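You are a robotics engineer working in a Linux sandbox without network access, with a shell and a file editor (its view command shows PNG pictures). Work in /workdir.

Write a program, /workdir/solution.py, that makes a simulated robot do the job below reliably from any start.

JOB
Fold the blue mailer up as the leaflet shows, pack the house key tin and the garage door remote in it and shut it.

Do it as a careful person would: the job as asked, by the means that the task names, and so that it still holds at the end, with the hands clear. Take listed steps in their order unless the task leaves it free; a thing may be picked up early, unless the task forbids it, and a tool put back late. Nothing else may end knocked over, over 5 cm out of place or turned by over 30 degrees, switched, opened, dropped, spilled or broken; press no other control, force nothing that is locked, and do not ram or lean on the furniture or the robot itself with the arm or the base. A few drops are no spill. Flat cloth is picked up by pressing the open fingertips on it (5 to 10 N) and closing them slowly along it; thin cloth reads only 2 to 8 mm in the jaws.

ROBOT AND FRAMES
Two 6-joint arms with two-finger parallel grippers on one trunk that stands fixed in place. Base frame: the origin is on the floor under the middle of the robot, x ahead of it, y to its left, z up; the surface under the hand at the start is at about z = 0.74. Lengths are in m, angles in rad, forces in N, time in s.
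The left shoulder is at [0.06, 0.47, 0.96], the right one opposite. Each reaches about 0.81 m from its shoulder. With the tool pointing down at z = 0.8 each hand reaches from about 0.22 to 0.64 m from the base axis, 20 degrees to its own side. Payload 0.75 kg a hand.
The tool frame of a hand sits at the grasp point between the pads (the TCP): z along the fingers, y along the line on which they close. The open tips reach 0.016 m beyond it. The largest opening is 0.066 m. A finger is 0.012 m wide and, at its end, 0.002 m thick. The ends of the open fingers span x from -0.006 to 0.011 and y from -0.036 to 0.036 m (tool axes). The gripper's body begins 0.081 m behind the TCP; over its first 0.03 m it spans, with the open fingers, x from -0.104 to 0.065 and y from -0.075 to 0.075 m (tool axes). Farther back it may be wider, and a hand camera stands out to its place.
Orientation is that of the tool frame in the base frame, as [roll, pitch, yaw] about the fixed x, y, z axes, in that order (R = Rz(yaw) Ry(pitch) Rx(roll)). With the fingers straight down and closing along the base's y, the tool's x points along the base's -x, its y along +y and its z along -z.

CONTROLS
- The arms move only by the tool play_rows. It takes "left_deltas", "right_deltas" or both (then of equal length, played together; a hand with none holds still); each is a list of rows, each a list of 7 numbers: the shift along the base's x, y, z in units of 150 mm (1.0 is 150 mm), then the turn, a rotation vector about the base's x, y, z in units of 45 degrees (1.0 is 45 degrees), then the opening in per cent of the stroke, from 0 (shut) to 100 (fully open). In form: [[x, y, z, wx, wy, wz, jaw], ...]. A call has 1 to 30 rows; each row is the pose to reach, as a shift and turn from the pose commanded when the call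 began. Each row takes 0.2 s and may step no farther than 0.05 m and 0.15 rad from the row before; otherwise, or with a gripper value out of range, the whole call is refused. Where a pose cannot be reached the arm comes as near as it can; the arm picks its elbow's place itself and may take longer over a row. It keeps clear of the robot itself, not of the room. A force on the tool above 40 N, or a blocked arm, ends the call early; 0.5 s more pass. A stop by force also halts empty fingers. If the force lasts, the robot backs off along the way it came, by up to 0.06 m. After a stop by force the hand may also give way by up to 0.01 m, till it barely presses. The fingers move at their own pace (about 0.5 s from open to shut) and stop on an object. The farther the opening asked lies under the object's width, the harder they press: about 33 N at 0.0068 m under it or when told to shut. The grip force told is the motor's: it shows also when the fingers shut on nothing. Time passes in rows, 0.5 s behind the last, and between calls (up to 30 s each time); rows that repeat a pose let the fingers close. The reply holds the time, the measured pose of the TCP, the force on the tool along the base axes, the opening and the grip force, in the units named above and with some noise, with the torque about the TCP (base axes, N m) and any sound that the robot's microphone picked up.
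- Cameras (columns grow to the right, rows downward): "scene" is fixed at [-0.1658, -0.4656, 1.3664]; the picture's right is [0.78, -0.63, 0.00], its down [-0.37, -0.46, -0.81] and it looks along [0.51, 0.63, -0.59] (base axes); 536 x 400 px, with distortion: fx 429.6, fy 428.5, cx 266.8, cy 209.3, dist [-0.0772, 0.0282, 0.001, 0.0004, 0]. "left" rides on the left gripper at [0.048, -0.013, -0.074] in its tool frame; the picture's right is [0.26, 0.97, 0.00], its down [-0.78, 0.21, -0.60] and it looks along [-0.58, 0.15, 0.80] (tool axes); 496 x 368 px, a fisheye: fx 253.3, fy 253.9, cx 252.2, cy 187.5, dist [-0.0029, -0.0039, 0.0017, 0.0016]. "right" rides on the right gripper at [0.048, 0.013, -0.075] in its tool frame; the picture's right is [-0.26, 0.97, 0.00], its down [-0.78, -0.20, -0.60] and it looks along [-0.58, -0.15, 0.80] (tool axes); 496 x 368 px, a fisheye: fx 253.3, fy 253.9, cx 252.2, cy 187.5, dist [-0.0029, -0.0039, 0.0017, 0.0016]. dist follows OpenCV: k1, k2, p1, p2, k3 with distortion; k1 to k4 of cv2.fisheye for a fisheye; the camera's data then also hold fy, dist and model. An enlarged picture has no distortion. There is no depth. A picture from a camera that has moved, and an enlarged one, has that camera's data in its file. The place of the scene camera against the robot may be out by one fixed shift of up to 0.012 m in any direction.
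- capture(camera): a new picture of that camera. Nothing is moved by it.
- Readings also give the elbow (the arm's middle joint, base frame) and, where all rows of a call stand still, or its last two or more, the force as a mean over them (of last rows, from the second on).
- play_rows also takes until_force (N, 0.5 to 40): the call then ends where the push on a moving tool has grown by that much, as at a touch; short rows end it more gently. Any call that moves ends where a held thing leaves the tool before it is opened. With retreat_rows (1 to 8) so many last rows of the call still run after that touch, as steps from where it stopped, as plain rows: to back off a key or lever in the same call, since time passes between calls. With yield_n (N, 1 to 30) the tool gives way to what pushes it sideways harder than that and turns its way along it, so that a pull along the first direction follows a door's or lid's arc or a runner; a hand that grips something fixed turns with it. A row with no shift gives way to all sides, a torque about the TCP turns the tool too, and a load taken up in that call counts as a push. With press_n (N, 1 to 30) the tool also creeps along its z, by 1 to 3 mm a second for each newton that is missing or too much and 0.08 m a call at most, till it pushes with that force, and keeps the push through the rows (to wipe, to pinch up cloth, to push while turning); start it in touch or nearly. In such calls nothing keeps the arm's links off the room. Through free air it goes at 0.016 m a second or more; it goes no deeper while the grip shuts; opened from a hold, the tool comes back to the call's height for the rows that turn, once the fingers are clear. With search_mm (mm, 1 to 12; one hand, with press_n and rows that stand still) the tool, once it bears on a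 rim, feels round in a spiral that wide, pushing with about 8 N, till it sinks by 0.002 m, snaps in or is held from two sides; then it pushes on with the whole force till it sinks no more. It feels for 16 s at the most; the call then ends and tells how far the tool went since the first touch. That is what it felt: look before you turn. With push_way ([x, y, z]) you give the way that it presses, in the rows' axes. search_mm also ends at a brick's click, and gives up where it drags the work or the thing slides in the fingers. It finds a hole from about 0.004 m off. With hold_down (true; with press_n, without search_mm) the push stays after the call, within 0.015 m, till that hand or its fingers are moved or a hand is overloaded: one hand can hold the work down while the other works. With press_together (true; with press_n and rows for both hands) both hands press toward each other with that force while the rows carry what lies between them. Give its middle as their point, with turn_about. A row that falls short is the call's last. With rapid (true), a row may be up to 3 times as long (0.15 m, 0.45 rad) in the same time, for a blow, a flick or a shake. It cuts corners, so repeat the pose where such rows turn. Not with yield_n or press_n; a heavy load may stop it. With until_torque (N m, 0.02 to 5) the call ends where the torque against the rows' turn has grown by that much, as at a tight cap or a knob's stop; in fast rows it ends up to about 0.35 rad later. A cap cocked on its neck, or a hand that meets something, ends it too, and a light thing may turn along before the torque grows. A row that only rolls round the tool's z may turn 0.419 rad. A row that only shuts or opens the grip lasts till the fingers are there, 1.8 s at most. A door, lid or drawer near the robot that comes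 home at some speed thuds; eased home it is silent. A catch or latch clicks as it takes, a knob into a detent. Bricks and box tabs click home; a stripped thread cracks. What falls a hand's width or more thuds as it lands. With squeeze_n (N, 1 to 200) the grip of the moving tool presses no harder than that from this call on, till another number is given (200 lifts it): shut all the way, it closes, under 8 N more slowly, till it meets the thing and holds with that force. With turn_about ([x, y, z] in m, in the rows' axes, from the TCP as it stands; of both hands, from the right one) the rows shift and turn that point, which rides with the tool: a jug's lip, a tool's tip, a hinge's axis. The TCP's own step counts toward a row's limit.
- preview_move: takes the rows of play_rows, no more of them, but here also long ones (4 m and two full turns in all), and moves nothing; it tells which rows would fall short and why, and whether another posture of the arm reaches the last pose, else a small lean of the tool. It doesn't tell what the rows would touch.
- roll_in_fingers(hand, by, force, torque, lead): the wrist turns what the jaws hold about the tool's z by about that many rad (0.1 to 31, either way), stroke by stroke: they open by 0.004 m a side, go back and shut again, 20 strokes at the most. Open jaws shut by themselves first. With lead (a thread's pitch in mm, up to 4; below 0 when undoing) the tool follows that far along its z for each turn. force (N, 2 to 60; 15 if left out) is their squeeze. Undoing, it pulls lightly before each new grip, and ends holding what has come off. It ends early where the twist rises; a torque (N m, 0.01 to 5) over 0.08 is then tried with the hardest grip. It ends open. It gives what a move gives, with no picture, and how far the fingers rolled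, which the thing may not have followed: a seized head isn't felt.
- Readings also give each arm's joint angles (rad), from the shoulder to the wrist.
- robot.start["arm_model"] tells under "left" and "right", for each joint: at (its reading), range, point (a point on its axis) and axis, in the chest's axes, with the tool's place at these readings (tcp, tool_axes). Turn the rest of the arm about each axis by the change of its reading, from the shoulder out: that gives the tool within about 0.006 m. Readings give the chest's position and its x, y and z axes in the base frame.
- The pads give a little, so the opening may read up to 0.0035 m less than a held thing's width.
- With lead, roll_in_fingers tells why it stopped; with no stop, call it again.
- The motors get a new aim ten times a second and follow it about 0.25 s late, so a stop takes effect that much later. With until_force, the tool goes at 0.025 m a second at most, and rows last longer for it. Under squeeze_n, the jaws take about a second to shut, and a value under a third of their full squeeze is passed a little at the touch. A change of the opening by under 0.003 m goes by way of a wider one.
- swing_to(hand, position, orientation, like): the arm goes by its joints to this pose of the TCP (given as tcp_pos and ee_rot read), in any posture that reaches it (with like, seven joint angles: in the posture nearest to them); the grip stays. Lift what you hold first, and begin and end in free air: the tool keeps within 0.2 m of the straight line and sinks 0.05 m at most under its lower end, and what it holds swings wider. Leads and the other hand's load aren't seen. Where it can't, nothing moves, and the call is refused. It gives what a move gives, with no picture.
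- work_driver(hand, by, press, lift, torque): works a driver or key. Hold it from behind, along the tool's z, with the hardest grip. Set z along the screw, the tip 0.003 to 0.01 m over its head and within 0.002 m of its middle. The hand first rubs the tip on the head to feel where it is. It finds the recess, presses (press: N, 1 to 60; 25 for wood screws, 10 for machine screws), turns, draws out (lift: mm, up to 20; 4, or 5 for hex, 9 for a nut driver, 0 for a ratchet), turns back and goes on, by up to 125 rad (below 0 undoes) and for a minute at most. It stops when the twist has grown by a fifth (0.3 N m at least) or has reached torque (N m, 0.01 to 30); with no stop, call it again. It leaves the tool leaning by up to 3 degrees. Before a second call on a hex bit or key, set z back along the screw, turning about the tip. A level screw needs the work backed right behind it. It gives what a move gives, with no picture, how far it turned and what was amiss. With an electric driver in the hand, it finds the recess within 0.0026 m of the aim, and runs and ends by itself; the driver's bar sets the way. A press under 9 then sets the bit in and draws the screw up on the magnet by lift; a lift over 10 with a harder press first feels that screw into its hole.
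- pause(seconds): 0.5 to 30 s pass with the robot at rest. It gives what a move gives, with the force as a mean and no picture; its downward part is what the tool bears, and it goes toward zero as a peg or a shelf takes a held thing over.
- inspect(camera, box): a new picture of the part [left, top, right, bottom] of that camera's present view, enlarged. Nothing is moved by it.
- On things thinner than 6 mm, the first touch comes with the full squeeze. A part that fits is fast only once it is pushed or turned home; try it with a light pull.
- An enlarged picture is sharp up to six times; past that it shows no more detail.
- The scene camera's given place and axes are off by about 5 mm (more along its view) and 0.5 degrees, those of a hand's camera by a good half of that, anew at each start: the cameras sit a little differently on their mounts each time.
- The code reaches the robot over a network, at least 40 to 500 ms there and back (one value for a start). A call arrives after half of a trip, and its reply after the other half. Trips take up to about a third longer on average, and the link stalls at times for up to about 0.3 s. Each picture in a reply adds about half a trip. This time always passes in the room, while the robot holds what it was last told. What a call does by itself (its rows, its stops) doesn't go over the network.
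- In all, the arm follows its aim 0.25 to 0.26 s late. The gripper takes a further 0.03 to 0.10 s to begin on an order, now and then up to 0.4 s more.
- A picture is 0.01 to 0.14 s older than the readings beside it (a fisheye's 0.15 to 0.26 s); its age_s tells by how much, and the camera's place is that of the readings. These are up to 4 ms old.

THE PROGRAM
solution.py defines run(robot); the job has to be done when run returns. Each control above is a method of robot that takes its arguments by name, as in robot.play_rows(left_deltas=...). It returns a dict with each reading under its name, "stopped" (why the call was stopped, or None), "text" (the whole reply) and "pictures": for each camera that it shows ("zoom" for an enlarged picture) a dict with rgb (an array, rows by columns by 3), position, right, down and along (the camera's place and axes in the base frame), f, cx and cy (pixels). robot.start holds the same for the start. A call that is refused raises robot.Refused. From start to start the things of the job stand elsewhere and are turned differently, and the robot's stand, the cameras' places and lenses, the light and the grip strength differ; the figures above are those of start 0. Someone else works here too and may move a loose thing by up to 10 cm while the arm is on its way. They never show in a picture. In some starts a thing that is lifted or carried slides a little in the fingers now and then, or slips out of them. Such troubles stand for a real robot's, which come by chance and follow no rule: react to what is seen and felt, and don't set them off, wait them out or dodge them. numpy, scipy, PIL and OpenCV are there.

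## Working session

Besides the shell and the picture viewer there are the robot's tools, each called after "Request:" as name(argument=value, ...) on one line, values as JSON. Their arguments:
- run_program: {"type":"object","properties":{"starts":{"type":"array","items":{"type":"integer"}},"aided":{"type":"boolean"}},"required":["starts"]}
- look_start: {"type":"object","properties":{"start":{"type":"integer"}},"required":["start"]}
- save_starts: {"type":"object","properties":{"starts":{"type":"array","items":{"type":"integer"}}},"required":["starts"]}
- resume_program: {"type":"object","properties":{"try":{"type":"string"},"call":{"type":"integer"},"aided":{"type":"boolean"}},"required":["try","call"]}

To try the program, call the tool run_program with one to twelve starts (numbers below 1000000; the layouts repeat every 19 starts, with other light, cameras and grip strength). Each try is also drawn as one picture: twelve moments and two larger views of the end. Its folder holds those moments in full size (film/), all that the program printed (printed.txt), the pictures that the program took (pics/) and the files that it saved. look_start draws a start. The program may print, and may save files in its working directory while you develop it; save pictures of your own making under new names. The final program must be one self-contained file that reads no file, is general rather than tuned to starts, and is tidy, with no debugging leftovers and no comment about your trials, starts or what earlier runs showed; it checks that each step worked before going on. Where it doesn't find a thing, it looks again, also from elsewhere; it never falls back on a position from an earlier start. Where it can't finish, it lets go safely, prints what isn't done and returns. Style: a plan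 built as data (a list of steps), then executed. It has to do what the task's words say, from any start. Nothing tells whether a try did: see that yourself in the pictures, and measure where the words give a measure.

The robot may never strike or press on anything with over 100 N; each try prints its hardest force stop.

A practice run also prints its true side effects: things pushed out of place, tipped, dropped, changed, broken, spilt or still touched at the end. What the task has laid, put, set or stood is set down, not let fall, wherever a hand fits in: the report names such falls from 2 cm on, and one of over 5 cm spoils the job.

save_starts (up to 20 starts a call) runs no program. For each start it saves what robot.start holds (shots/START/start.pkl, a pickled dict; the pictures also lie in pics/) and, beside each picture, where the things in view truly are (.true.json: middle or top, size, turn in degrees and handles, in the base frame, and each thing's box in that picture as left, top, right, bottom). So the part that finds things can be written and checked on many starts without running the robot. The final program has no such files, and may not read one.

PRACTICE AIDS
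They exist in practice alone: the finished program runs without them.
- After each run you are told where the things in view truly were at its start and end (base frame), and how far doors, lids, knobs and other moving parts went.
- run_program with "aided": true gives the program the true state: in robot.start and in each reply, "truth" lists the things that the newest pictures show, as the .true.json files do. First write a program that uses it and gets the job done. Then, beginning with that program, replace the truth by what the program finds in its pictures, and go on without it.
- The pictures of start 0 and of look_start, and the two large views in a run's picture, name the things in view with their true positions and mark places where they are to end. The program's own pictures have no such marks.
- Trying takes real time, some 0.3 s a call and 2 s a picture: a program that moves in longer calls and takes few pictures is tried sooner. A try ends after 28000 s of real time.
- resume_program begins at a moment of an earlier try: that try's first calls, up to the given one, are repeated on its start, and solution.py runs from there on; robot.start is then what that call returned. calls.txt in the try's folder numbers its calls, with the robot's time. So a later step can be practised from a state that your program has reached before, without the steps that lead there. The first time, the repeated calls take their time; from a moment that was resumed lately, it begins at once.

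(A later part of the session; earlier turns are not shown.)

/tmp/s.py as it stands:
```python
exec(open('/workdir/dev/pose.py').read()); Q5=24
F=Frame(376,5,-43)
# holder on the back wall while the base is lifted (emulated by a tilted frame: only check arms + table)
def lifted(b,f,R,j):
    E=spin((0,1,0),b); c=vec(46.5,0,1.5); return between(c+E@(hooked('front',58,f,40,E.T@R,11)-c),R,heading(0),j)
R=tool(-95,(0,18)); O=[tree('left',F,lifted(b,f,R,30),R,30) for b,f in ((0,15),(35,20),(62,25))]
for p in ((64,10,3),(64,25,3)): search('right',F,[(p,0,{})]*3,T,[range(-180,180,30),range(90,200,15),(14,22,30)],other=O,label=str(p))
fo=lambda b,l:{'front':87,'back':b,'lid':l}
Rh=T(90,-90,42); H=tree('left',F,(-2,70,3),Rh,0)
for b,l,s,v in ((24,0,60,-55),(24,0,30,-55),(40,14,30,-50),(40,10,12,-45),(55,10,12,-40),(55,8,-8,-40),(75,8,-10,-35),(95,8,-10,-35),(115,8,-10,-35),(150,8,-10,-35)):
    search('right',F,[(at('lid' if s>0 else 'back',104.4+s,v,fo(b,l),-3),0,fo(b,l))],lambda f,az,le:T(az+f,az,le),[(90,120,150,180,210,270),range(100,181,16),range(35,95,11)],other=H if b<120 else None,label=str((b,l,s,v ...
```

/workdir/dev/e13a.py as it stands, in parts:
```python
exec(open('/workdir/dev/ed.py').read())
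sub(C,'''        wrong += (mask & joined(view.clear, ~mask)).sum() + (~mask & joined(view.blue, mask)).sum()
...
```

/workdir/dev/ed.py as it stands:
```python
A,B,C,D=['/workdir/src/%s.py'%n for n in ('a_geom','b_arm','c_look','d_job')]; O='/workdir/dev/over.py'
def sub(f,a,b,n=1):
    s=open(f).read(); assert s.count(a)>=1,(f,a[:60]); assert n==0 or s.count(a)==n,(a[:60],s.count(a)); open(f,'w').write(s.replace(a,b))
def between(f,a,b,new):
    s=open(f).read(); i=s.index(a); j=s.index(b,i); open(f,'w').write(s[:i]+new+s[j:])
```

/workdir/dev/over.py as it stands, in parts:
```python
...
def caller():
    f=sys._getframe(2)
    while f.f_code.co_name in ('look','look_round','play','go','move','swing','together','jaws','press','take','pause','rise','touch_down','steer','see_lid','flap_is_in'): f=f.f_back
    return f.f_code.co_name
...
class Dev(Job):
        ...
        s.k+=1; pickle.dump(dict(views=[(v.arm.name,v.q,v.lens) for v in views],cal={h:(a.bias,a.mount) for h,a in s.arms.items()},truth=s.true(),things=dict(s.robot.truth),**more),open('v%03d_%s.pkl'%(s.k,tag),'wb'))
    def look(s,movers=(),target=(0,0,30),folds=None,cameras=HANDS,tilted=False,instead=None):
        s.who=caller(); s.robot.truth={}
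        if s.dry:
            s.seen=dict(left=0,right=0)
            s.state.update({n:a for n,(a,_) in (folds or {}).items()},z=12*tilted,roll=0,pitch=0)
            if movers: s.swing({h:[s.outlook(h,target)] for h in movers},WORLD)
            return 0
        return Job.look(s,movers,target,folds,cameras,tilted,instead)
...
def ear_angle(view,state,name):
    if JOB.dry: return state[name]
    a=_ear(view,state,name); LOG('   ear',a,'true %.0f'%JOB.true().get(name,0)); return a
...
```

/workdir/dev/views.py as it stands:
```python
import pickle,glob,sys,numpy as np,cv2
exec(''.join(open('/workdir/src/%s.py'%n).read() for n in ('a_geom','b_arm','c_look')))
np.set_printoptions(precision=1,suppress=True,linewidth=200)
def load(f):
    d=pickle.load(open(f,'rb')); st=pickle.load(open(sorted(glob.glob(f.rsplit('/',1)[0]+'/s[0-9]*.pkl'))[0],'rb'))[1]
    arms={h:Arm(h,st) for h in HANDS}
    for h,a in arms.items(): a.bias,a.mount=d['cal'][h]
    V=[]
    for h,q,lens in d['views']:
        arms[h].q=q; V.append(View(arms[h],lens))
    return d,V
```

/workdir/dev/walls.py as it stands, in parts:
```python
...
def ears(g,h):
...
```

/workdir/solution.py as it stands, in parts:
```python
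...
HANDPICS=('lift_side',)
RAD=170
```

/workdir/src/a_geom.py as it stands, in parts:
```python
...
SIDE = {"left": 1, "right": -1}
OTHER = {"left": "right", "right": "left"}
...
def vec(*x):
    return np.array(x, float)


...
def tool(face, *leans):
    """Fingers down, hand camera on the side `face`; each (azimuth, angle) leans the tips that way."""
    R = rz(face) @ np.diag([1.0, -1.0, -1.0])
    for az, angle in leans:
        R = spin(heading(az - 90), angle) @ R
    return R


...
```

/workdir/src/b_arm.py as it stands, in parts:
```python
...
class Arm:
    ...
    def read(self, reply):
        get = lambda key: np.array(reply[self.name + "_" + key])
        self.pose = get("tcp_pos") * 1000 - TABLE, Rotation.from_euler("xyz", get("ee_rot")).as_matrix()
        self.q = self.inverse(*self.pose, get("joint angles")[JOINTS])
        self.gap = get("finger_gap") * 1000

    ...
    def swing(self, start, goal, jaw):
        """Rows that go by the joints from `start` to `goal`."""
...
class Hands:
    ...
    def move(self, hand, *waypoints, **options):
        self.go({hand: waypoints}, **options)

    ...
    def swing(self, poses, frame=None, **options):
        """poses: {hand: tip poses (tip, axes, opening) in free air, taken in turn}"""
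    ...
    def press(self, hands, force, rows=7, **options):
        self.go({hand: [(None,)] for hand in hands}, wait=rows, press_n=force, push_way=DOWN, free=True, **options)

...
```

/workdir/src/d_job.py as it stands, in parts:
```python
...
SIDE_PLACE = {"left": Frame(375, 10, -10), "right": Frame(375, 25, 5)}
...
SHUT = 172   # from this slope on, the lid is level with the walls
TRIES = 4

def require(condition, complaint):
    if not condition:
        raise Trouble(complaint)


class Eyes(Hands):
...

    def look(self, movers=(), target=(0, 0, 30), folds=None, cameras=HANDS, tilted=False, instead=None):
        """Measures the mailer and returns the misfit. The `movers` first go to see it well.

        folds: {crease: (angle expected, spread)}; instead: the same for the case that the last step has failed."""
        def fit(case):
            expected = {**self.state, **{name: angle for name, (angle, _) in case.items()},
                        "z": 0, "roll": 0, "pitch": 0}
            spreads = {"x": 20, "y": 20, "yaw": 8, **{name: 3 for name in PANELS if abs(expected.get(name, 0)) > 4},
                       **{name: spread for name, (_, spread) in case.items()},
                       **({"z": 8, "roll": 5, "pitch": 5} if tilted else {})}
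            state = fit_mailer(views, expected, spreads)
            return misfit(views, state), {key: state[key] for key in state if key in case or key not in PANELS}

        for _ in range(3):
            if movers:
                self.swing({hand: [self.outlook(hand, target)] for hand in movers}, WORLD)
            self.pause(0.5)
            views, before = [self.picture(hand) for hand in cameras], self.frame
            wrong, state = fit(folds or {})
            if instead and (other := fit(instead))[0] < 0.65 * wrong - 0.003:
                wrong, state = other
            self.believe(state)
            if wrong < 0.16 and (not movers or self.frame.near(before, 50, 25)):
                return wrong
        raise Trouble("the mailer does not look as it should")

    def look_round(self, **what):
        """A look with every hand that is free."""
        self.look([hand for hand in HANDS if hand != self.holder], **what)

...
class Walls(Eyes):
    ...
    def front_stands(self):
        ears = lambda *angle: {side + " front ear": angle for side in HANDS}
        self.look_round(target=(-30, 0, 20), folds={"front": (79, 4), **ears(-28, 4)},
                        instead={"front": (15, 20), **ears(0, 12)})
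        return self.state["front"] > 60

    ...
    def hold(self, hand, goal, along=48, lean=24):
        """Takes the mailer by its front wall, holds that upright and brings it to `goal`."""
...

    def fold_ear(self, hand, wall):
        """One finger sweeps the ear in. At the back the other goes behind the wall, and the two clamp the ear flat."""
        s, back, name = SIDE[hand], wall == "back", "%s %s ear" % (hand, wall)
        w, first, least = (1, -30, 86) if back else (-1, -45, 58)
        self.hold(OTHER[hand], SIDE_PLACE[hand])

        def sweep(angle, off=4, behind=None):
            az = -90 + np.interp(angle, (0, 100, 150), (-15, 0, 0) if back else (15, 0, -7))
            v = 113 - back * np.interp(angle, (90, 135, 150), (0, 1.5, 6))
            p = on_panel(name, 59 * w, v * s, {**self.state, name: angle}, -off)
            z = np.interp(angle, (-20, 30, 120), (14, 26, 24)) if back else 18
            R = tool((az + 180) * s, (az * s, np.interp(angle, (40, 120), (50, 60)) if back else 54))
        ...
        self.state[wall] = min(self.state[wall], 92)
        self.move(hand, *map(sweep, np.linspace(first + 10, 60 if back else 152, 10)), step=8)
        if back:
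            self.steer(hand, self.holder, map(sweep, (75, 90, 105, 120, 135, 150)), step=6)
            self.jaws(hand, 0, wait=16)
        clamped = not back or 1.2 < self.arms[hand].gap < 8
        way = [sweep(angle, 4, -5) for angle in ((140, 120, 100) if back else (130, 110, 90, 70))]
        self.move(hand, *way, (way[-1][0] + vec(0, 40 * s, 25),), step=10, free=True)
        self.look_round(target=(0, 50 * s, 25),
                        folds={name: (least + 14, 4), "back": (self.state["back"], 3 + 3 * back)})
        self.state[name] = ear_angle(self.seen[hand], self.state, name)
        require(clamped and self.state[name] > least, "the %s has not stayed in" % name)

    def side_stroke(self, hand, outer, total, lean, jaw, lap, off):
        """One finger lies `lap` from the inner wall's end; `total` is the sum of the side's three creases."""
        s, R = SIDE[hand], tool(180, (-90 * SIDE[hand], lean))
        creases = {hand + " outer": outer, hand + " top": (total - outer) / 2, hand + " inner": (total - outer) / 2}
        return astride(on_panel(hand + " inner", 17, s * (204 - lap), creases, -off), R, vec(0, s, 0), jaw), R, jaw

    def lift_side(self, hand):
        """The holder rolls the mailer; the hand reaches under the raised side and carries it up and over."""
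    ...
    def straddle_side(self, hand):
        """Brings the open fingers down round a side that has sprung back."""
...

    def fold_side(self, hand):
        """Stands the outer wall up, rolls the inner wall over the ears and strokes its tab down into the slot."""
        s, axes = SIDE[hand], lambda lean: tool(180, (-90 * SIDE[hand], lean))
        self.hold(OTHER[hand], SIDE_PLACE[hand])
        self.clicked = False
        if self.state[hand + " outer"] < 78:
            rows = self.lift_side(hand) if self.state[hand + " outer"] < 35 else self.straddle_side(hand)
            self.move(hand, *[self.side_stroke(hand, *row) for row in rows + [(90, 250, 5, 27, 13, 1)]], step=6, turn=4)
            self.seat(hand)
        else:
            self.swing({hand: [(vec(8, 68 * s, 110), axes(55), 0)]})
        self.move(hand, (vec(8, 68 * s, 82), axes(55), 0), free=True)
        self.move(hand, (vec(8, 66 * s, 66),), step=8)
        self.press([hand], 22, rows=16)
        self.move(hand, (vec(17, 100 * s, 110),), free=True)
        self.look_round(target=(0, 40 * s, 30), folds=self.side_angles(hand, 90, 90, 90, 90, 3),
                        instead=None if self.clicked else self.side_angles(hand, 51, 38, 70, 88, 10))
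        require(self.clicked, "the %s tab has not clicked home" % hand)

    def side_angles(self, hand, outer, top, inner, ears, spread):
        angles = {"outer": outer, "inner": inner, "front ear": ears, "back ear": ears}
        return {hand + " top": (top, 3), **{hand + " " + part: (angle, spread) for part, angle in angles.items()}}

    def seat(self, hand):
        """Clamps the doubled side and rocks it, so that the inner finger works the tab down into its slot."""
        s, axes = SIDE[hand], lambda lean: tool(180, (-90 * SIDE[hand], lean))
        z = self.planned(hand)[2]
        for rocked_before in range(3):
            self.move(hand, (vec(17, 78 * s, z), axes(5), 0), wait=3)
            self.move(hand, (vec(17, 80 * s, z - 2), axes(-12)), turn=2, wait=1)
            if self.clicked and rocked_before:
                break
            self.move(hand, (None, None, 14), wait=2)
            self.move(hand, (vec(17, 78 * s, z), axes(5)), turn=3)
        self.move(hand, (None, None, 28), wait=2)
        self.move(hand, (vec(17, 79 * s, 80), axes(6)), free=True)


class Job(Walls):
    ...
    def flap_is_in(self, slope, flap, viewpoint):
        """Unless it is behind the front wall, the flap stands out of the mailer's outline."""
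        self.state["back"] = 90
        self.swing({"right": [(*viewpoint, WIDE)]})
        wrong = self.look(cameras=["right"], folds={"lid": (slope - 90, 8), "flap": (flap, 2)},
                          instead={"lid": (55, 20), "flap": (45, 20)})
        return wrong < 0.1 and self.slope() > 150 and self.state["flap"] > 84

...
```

View /workdir/pics/m0.png

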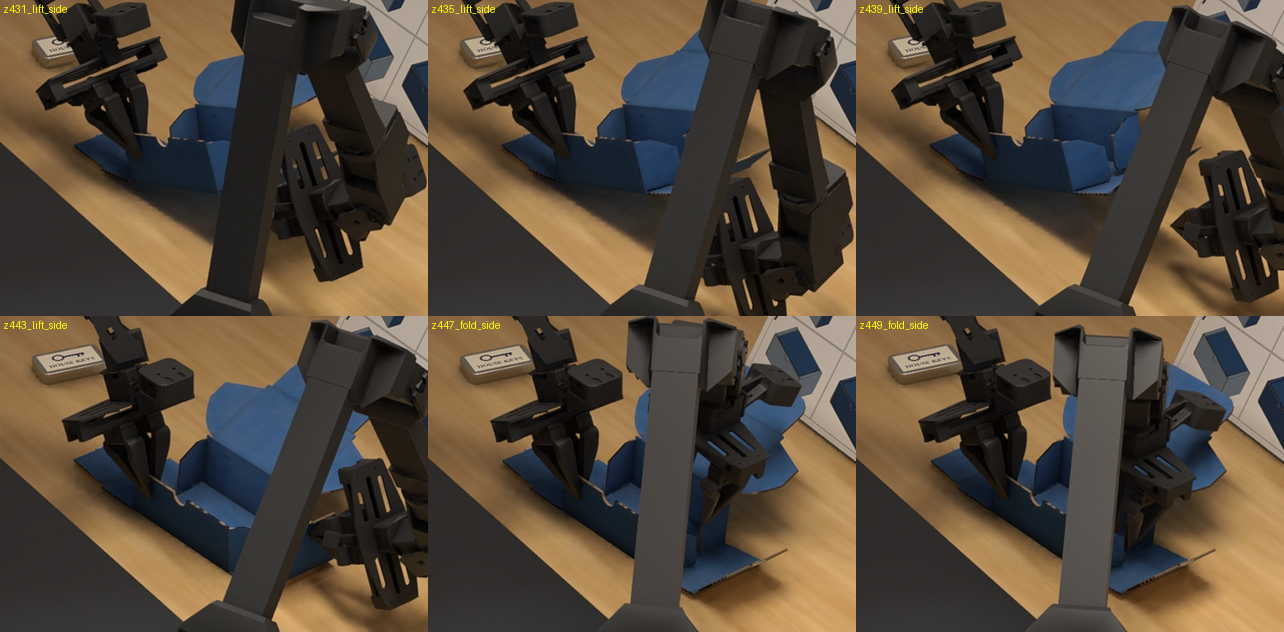

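```bash
cd /workdir
python3 - <<'E'
exec(open('/workdir/dev/views.py').read())
ims=[]
for n in (48,49,51):
    d,V=load(glob.glob('/workdir/runs/081_start111/v%03d_*.pkl'%n)[0])
    ims.append(np.vstack([v.lens['rgb'][...,::-1] for v in V]))
cv2.imwrite('/workdir/pics/m0.png',cv2.resize(np.hstack(ims),None,fx=0.85,fy=0.85))
E
```

```text
(no output)
```

View /workdir/pics/m0.png

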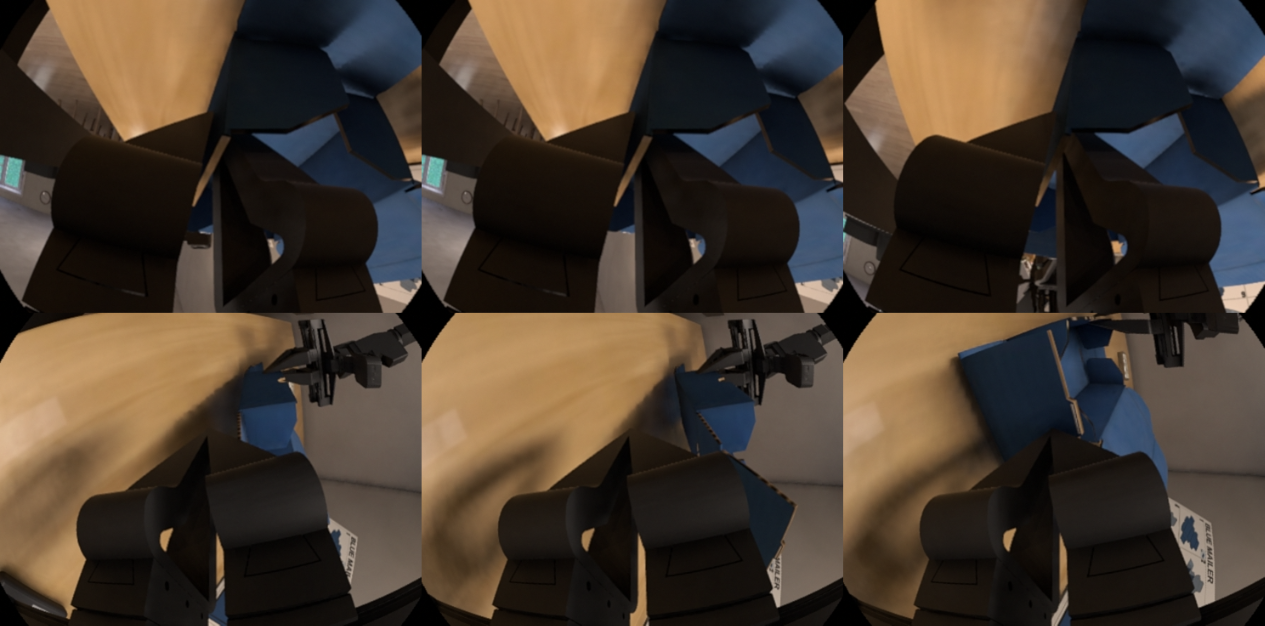

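```bash
cd /workdir; python3 - <<'E'
import glob,json,re,collections
g=[];E=[]
for r in sorted(glob.glob('/workdir/runs/07[1-7]*')+glob.glob('/workdir/runs/080*')):
    try: L=[json.loads(l) for l in open(r+'/log.txt')]
    except: continue
    for i,d in enumerate(L):
        if d['by']=='seat' and L[i-1]['by']!='seat':
            h='right' if abs(d['right']['at'][1])>65 else 'left'; g.append((d[h]['gap'],r[14:]))
    for m in re.finditer(r'ear (-?\d+) true (-?\d+)',open(r+'/dev.txt').read()): E.append((int(m[2]),int(m[1]),r[14:]))
print(len(g),[x for x in sorted(g)[:10]],sorted(g)[-3:])
F=[e for e in E if 40<e[0]<88]
print('true',sorted(collections.Counter(e[0] for e in F).items()))
print('read',sorted(collections.Counter(e[1] for e in F).items()))
print([e for e in F if e[1]<70 or e[0]<71])
B=[e for e in E if e[0]>=88]
print('back true',sorted(collections.Counter(e[0] for e in B).items()),'read',sorted(collections.Counter(e[1] for e in B).items()))
print('missed',[e for e in E if e[0]<=40])
E
for s in 106 102; do echo "--- $s"; sed -n '1,/== 9/p' runs/080_start$s/dev.txt | grep -B7 -A9 '^!!' | cut -c1-150; done
```

```text
138 [(2.0, '080_start111'), (2.0, '080_start111'), (2.2, '080_start111'), (2.8, '080_start111'), (8.2, '073_start68'), (8.3, '073_start57'), (8.3, '073_start60'), (8.4, '072_start54'), (8.4, '072_start55'), (8.4, '073_start64')] [(10.6, '077_start75'), (16.6, '071_start43'), (18.3, '075_start75')]
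true [(54, 1), (55, 2), (56, 1), (61, 1), (62, 1), (73, 1), (74, 7), (75, 10), (76, 41), (77, 31), (78, 26), (79, 10), (80, 9), (82, 1)]
read [(-60, 1), (56, 2), (60, 2), (64, 1), (72, 12), (76, 93), (80, 29), (84, 2)]
[(62, 64, '073_start60'), (61, 60, '073_start66'), (55, 56, '073_start66'), (55, 56, '073_start68'), (56, -60, '075_start74'), (54, 60, '075_start82')]
back true [(96, 1), (99, 82), (100, 54), (102, 1)] read [(44, 1), (96, 2), (100, 51), (104, 62), (108, 20), (112, 2)]
missed [(5, 4, '072_start50'), (32, -56, '075_start44'), (36, 32, '075_start44'), (34, -60, '075_start75'), (34, 36, '075_start82')]
--- 106
#46 v5 garag [ 382. -258.] ('err', array([ 7., -1.]), 1, 'tilt', 0)
#52 v6 held [-3. -0.  7.] ('true', array([6., 2., 5.]), 0)
== 3 fold_front #57 t115
#61 v7 drag m0.01 364 58 -6
#72 v8 drag m0.01 388 9 0
#85 v9 front_gaps m0.01 390 7 -1 LFE=-5 RFE=-33 z=14 roll=-4 pitch=2
   stop #98 stopped in row 5 (left hand): the force on the tool passed its limit at 40 N (the readings are from after the 
!! Trouble('stopped in row 5 (left hand): the force on the tool passed its limit at 40 N (the readings are from after the stop); the commanded pose is
#99 TRUE fail3 front=138 LFE=-7 RFE=-24
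== 3 fold_front #106 t197
#111 v10 front_stands m0.02 411 -8 4 LFE=-28(-1)
#111 v11 front_stands m0.01 411 -8 4 front=77 LFE=-3 RFE=3(-24)
== 4 fold_back #112 t207
#116 v12 hold m0.02 410 -9 4 front=86(75) LFE=-28(-1)
#120 v13 hold m0.03 410 -9 4 front=86(75) LFE=-28(-1)
#130 v14 hold m0.01 349 -9 38 LFE=-28(-1)
#147 v15 fold_back m0.03 354(350) -11 38 back=86 lid=-56 LFE=-28(-1)
--
   ear 76 true 74
== 7 fold_ear #183 t351
#189 v19 hold m0.01 376 14 -11
#193 v20 hold m0.01 376 13 -10
#203 v21 hold m0.01 375 22 5
#219 v22 fold_ear m0.01 373 22 4 back=82
   ear 44 true 99
!! Trouble('the right back ear has not stayed in') [('fold_ear', 1090), ('require', 774)]
#220 TRUE fail7 back=84 front=90 LBE=99 LFE=74 lid=-58 RBE=99
== 7 fold_ear #226 t412
#230 v23 hold m0.03 374 23 4 front=85(76) RBE=44(99)
#234 v24 hold m0.02 373 22 4 front=85(76) RBE=44(99)
#244 v25 hold m0.01 379 26 6 RBE=44(99)
#260 v26 fold_ear m0.01 375 23 5 back=79
   ear 112 true 102
== 8 fold_ear #261 t461
#270 v27 fold_ear m0.01 376 24 6 RBE=112(102)
--- 102
gauge [ 4.  2. -0.] [ 1.  0. -0. -3. -0. -1.] [ 0.  0. -0. -0. -1.  4.]
== 1 clear_away #35 t83
#37 v1 house [495. 294.] ('err', array([ 1., -1.]), 0, 'tilt', 5)
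#39 v2 house [495. 294.] ('err', array([ 1., -0.]), -1, 'tilt', 5)
#41 v3 house [494. 294.] ('err', array([-1., -1.]), 0, 'tilt', 5)
#43 v4 house [494. 294.] ('err', array([-1., -1.]), 0, 'tilt', 5)
   stop #46 stopped in row 8 (left hand): the held thing left the tool; the commanded pose is now the measured one
!! Trouble('the house key tin is not between the fingers') [('clear_away', 1211), ('pick', 1187), ('check_held', 1190)]
#48 TRUE fail1 
== 1 clear_away #55 t110
#57 v5 house [493. 296.] ('err', array([ 0., -0.]), 1, 'tilt', 3)
#59 v6 house [493. 295.] ('err', array([ 0., -0.]), 1, 'tilt', 3)
#61 v7 house [492. 296.] ('err', array([-0., -0.]), 0, 'tilt', 3)
#63 v8 house [492. 296.] ('err', array([-0., -0.]), 0, 'tilt', 3)
#69 v9 held [-1. -0.  5.] ('true', array([ 0., -1.,  3.]), 3)
== 2 clear_away #74 t144
#76 v10 garag [ 463. -235.] ('err', array([2., 1.]), 0, 'tilt', 0)
```

```bash
cd /workdir; python3 - <<'E'
exec(open('/workdir/dev/ed.py').read())
sub(D,'tilted=False, instead=None):','tilted=False, instead=()):')
sub(O,'tilted=False,instead=None):','tilted=False,instead=()):')
sub(D,'instead: the same for the case that the last step has failed."""','instead: the same for each way that the last step may have failed."""')
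sub(D,'''            if instead and (other := fit(instead))[0] < 0.65 * wrong - 0.003:
                wrong, state = other
''','''            for other in map(fit, instead):
                if other[0] < 0.65 * wrong - 0.003:
                    wrong, state = other
''')
sub(D,'instead={"front": (15, 20), **ears(0, 12)})','instead=[{"front": (15, 20), **ears(0, 12)}])')
sub(D,'instead={"lid": (55, 20), "flap": (45, 20)})','instead=[{"lid": (55, 20), "flap": (45, 20)}])')
sub(D,'''    def fold_ear(self, hand, wall):
''','''    def ear_is_in(self, hand, wall):
        """An ear that stands farther open than this would jam the side wall as that comes up."""
        name, least = "%s %s ear" % (hand, wall), 86 if wall == "back" else 66
        self.look_round(target=(0, 50 * SIDE[hand], 25),
                        folds={name: (least + 12, 4), "back": (self.state["back"], 6 if wall == "back" else 3)})
        self.state[name] = ear_angle(self.seen[hand], self.state, name)
        return self.state[name] > least

    def fold_ear(self, hand, wall):
''')
sub(D,'w, first, least = (1, -30, 86) if back else (-1, -45, 58)','w, first = (1, -30) if back else (-1, -45)')
between(D,'''        self.look_round(target=(0, 50 * s, 25),
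                        folds={name: (least + 14''','    def side_stroke','''        require(self.ear_is_in(hand, wall) and clamped, "the %s has not stayed in" % name)

''')
between(D,'    def fold_side(self, hand):','    def seat(self','''    def side_angles(self, hand, angles, spreads):
        return {hand + " " + part: guess for part, guess in zip(("outer", "top", "inner"), zip(angles, spreads))}

    def find_side(self, hand):
        """Measures a side that was let go: it is closed, has sprung back, or is down, where the ears may have opened."""
        self.look_round(target=(0, 60 * SIDE[hand], 30), folds=self.side_angles(hand, (90, 90, 90), (3, 3, 3)),
                        instead=[self.side_angles(hand, (51, 38, 70), (10, 3, 10)),
                                 self.side_angles(hand, (15, 10, 3), (15, 15, 3))])
        if self.state[hand + " outer"] < 20:
            for wall in ("back", "front"):
                if not self.ear_is_in(hand, wall):
                    self.fold_ear(hand, wall)

    def fold_side(self, hand):
        """Stands the outer wall up, rolls the inner wall over the ears and strokes its tab down into the slot."""
        s, axes = SIDE[hand], lambda lean: tool(180, (-90 * SIDE[hand], lean))
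        closed = self.side_angles(hand, (90, 90, 90), (3, 3, 3))
        if self.state[hand + " outer"]:
            self.find_side(hand)
        self.hold(OTHER[hand], SIDE_PLACE[hand])
        if self.state[hand + " outer"] < 78:
            self.clicked = False
            self.state[hand + " outer"] = max(self.state[hand + " outer"], 1)
            rows = self.lift_side(hand) if sum(map(self.state.get, closed)) < 120 else self.straddle_side(hand)
            self.move(hand, *[self.side_stroke(hand, *row) for row in rows + [(90, 250, 5, 27, 13, 1)]], step=6, turn=4)
            self.seat(hand)
        else:
            self.swing({hand: [(vec(8, 68 * s, 110), axes(55), 0)]})
        self.move(hand, (vec(8, 68 * s, 82), axes(55), 0), free=True)
        self.move(hand, (vec(8, 66 * s, 66),), step=8)
        self.press([hand], 22, rows=16)
        self.move(hand, (vec(17, 100 * s, 110),), free=True)
        require(self.clicked, "the %s tab has not clicked home" % hand)
        self.look_round(target=(0, 40 * s, 30), folds={**closed, hand + " front ear": (90, 3), hand + " back ear": (90, 3)})

''')
sub(D,'''            self.move(hand, (vec(17, 78 * s, z), axes(5), 0), wait=3)
''','''            self.move(hand, (vec(17, 78 * s, z), axes(5), 0), wait=3)
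            require(self.arms[hand].gap > 5.5, "the %s side has not come over" % hand)
''')
sub(D,'TRIES = 4','TRIES = 5')
sub(O,"'see_lid','flap_is_in')","'see_lid','flap_is_in','ear_is_in')")
E
./mk; python3 dev/dry.py 255 2>&1 | tail -3; rm -f dev.txt; awk 'length>120' src/*.py
./mk 'RESUME=("080_start111",9)' 'STOP=11' "EACH=('lift_side',)" 'RAD=170' 'ENDS=(9,10)'
```

```text
== 15 shut
== 16 square_up
time 777 s, 355 calls
        """Measures a side that was let go: it is closed, has sprung back, or is down, where the ears may have opened."""
        self.look_round(target=(0, 40 * s, 30), folds={**closed, hand + " front ear": (90, 3), hand + " back ear": (90, 3)})
```

Request:
resume_program(try="080_start111", call=406, aided=true)

```text
start 111: the program ran to its end; ended at 1086 s after 292 calls; force stops 0; side effects: none; picture: runs/082_start111/film.png
truly, at the start (base frame, m): blue mailer middle [0.407, 0.115, 0.742], turned -139.0 degrees; house key tin middle [0.452, 0.313, 0.748], turned -60.0 degrees; blue mailer inside top [0.409, 0.112, 0.743], turned -139.0 degrees; garage door remote middle [0.322, -0.259, 0.748], turned -159.0 degrees; blue mailer front wall middle [0.357, 0.172, 0.742], turned to -0.0 degrees (shut 90.0, open 0.0); blue mailer left front ear middle [0.433, 0.237, 0.742], turned to -0.0 degrees (shut 90.0, open 0.0); blue mailer left outer wall middle [0.491, 0.189, 0.742], turned to -0.0 degrees (shut 90.0, open 0.0); blue mailer right front ear middle [0.283, 0.105, 0.742], turned to -0.0 degrees (shut 90.0, open 0.0); blue mailer left wall top middle [0.516, 0.211, 0.742], turned to -0.0 degrees (shut 90.0, open 0.0); blue mailer right lid wing middle [0.435, -0.058, 0.742], turned to -0.0 degrees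 (shut 90.0, open 0.0); blue mailer right back ear middle [0.38, -0.006, 0.742], turned to -0.0 degrees (shut 90.0, open 0.0); blue mailer right inner wall middle [0.274, -0.001, 0.742], turned to -0.0 degrees (shut 90.0, open 0.0); blue mailer right outer wall middle [0.322, 0.041, 0.742], turned to -0.0 degrees (shut 90.0, open 0.0); blue mailer back wall middle [0.457, 0.058, 0.742], turned to -0.0 degrees (shut 90.0, open 0.0); blue mailer right wall top middle [0.298, 0.02, 0.742], turned to -0.0 degrees (shut 90.0, open 0.0); blue mailer left inner wall middle [0.539, 0.231, 0.742], turned to -0.0 degrees (shut 90.0, open 0.0)
truly, at the end (base frame, m): blue mailer middle [0.378, 0.025, 0.742], turned -83.0 degrees; house key tin middle [0.418, 0.42, 0.748], turned -10.0 degrees; blue mailer inside top [0.382, 0.026, 0.743], turned -83.0 degrees; garage door remote middle [0.38, -0.301, 0.748], turned -170.0 degrees; blue mailer right lid wing middle [0.479, -0.056, 0.821], turned to 1.0 degrees (shut 90.0, open 0.0); blue mailer right inner wall middle [0.398, -0.141, 0.77], turned to 0.2 degrees (shut 90.0, open 0.0); blue mailer right back ear middle [0.416, -0.051, 0.77], turned to 90.5 degrees (shut 90.0, open 0.0); blue mailer right front ear middle [0.359, -0.064, 0.77], turned to 71.8 degrees (shut 90.0, open 0.0); blue mailer right wall top middle [0.395, -0.117, 0.75], turned to 35.6 degrees (shut 90.0, open 0.0); blue mailer right outer wall middle [0.391, -0.086, 0.744], turned to 5.7 degrees (shut 90.0, open 0.0); blue mailer lid middle [0.469, 0.036, 0.821], turned to -57.3 degrees (shut 90.0, open 0.0); blue mailer back wall middle [0.427, 0.031, 0.771], turned to 85.4 degrees (shut 90.0, open 0.0); blue mailer tuck flap middle [0.53, 0.043,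 0.854], turned to -0.0 degrees (shut 90.0, open 0.0); blue mailer front wall middle [0.33, 0.02, 0.77], turned to 86.4 degrees (shut 90.0, open 0.0); blue mailer left lid wing middle [0.457, 0.128, 0.821], turned to 0.1 degrees (shut 90.0, open 0.0); blue mailer left front ear middle [0.337, 0.111, 0.77], turned to 58.5 degrees (shut 90.0, open 0.0)
truly, parts that move: blue mailer front wall turns from 90 (shut) to 0 (open) degrees: -0 at the start, -0 to 93.5 on the way, 86.4 at the end; blue mailer left front ear turns from 90 (shut) to 0 (open) degrees: -0 at the start, -0 to 73 on the way, 58.5 at the end; blue mailer left outer wall turns from 90 (shut) to 0 (open) degrees: -0 at the start, -0.4 to 10.1 on the way, 0.5 at the end; blue mailer right front ear turns from 90 (shut) to 0 (open) degrees: -0 at the start, -0 to 71.8 on the way, 71.8 at the end; blue mailer left wall top turns from 90 (shut) to 0 (open) degrees: -0 at the start, -0 to 5.5 on the way, 1.2 at the end; blue mailer right lid wing turns from 90 (shut) to 0 (open) degrees: -0 at the start, -0.6 to 1.3 on the way, 1 at the end; blue mailer right back ear turns from 90 (shut) to 0 (open) degrees: -0 at the start, -0 to 172 on the way, 90.5 at the end; blue mailer right inner wall turns from 90 (shut) to 0 (open) degrees: -0 at the start, -2.3 to 8 on the way, 0.2 at the end
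Could not fold the right side: the right side has not come over
Could not fold the right side: the right side has not come over
Could not fold the right side: the right side has not come over
Could not fold the right side: the right side has not come over
Could not fold the right side: the right side has not come over
Not done: fold the right side; fold the left side
t 1086.0
```

```bash
cd /workdir && ls && wc -l src/*.py && cat mk && diff -r src src_078 | head -200
```

```text
dev
final_074.py
final_078.py
mk
pics
runs
shots
solution.py
src
src_065
src_066
src_068
src_069
src_071
src_072
src_073
src_074
src_075
src_077
src_078
src_079
start0
  199 src/a_geom.py
  258 src/b_arm.py
  293 src/c_look.py
  791 src/d_job.py
 1541 total
#!/bin/bash
# mk [python lines] : development solution.py ; mk final : the real one
cd /workdir; cat src/a_geom.py src/b_arm.py src/c_look.py src/d_job.py > solution.py
[ "$1" = final ] || { cat dev/over.py; printf '%s\n' "$@"; } >> solution.py
diff -r src/d_job.py src_078/d_job.py
19c19
< TRIES = 5
---
> TRIES = 4
57c57
<     def look(self, movers=(), target=(0, 0, 30), folds=None, cameras=HANDS, tilted=False, instead=()):
---
>     def look(self, movers=(), target=(0, 0, 30), folds=None, cameras=HANDS, tilted=False, instead=None):
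60c60
<         folds: {crease: (angle expected, spread)}; instead: the same for each way that the last step may have failed."""
---
>         folds: {crease: (angle expected, spread)}; instead: the same for the case that the last step has failed."""
76,78c76,77
<             for other in map(fit, instead):
<                 if other[0] < 0.65 * wrong - 0.003:
<                     wrong, state = other
---
>             if instead and (other := fit(instead))[0] < 0.65 * wrong - 0.003:
>                 wrong, state = other
189c188
<                         instead=[{"front": (15, 20), **ears(0, 12)}])
---
>                         instead={"front": (15, 20), **ears(0, 12)})
310,317d308
<     def ear_is_in(self, hand, wall):
<         """An ear that stands farther open than this would jam the side wall as that comes up."""
<         name, least = "%s %s ear" % (hand, wall), 86 if wall == "back" else 66
<         self.look_round(target=(0, 50 * SIDE[hand], 25),
<                         folds={name: (least + 12, 4), "back": (self.state["back"], 6 if wall == "back" else 3)})
<         self.state[name] = ear_angle(self.seen[hand], self.state, name)
<         return self.state[name] > least
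< 
321c312
<         w, first = (1, -30) if back else (-1, -45)
---
>         w, first, least = (1, -30, 86) if back else (-1, -45, 58)
346c337,340
<         require(self.ear_is_in(hand, wall) and clamped, "the %s has not stayed in" % name)
---
>         self.look_round(target=(0, 50 * s, 25),
>                         folds={name: (least + 14, 4), "back": (self.state["back"], 3 + 3 * back)})
>         self.state[name] = ear_angle(self.seen[hand], self.state, name)
>         require(clamped and self.state[name] > least, "the %s has not stayed in" % name)
378,390d371
<     def side_angles(self, hand, angles, spreads):
<         return {hand + " " + part: guess for part, guess in zip(("outer", "top", "inner"), zip(angles, spreads))}
< 
<     def find_side(self, hand):
<         """Measures a side that was let go: it is closed, has sprung back, or is down, where the ears may have opened."""
<         self.look_round(target=(0, 60 * SIDE[hand], 30), folds=self.side_angles(hand, (90, 90, 90), (3, 3, 3)),
<                         instead=[self.side_angles(hand, (51, 38, 70), (10, 3, 10)),
<                                  self.side_angles(hand, (15, 10, 3), (15, 15, 3))])
<         if self.state[hand + " outer"] < 20:
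<             for wall in ("back", "front"):
<                 if not self.ear_is_in(hand, wall):
<                     self.fold_ear(hand, wall)
< 
394,396d374
<         closed = self.side_angles(hand, (90, 90, 90), (3, 3, 3))
<         if self.state[hand + " outer"]:
<             self.find_side(hand)
397a376
>         self.clicked = False
399,401c378
<             self.clicked = False
<             self.state[hand + " outer"] = max(self.state[hand + " outer"], 1)
<             rows = self.lift_side(hand) if sum(map(self.state.get, closed)) < 120 else self.straddle_side(hand)
---
>             rows = self.lift_side(hand) if self.state[hand + " outer"] < 35 else self.straddle_side(hand)
409a387,388
>         self.look_round(target=(0, 40 * s, 30), folds=self.side_angles(hand, 90, 90, 90, 90, 3),
>                         instead=None if self.clicked else self.side_angles(hand, 51, 38, 70, 88, 10))
411c390,393
<         self.look_round(target=(0, 40 * s, 30), folds={**closed, hand + " front ear": (90, 3), hand + " back ear": (90, 3)})
---
> 
>     def side_angles(self, hand, outer, top, inner, ears, spread):
>         angles = {"outer": outer, "inner": inner, "front ear": ears, "back ear": ears}
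>         return {hand + " top": (top, 3), **{hand + " " + part: (angle, spread) for part, angle in angles.items()}}
419d400
<             require(self.arms[hand].gap > 5.5, "the %s side has not come over" % hand)
652,653c633,634
<                           instead=[{"lid": (55, 20), "flap": (45, 20)}])
<         return wrong < 0.1 and self.slope() > 150 and self.state["flap"] > 84
---
>                           instead={"lid": (55, 20), "flap": (45, 20)})
>         return wrong < 0.1 and self.slope() > 146 and self.state["flap"] > 84
```

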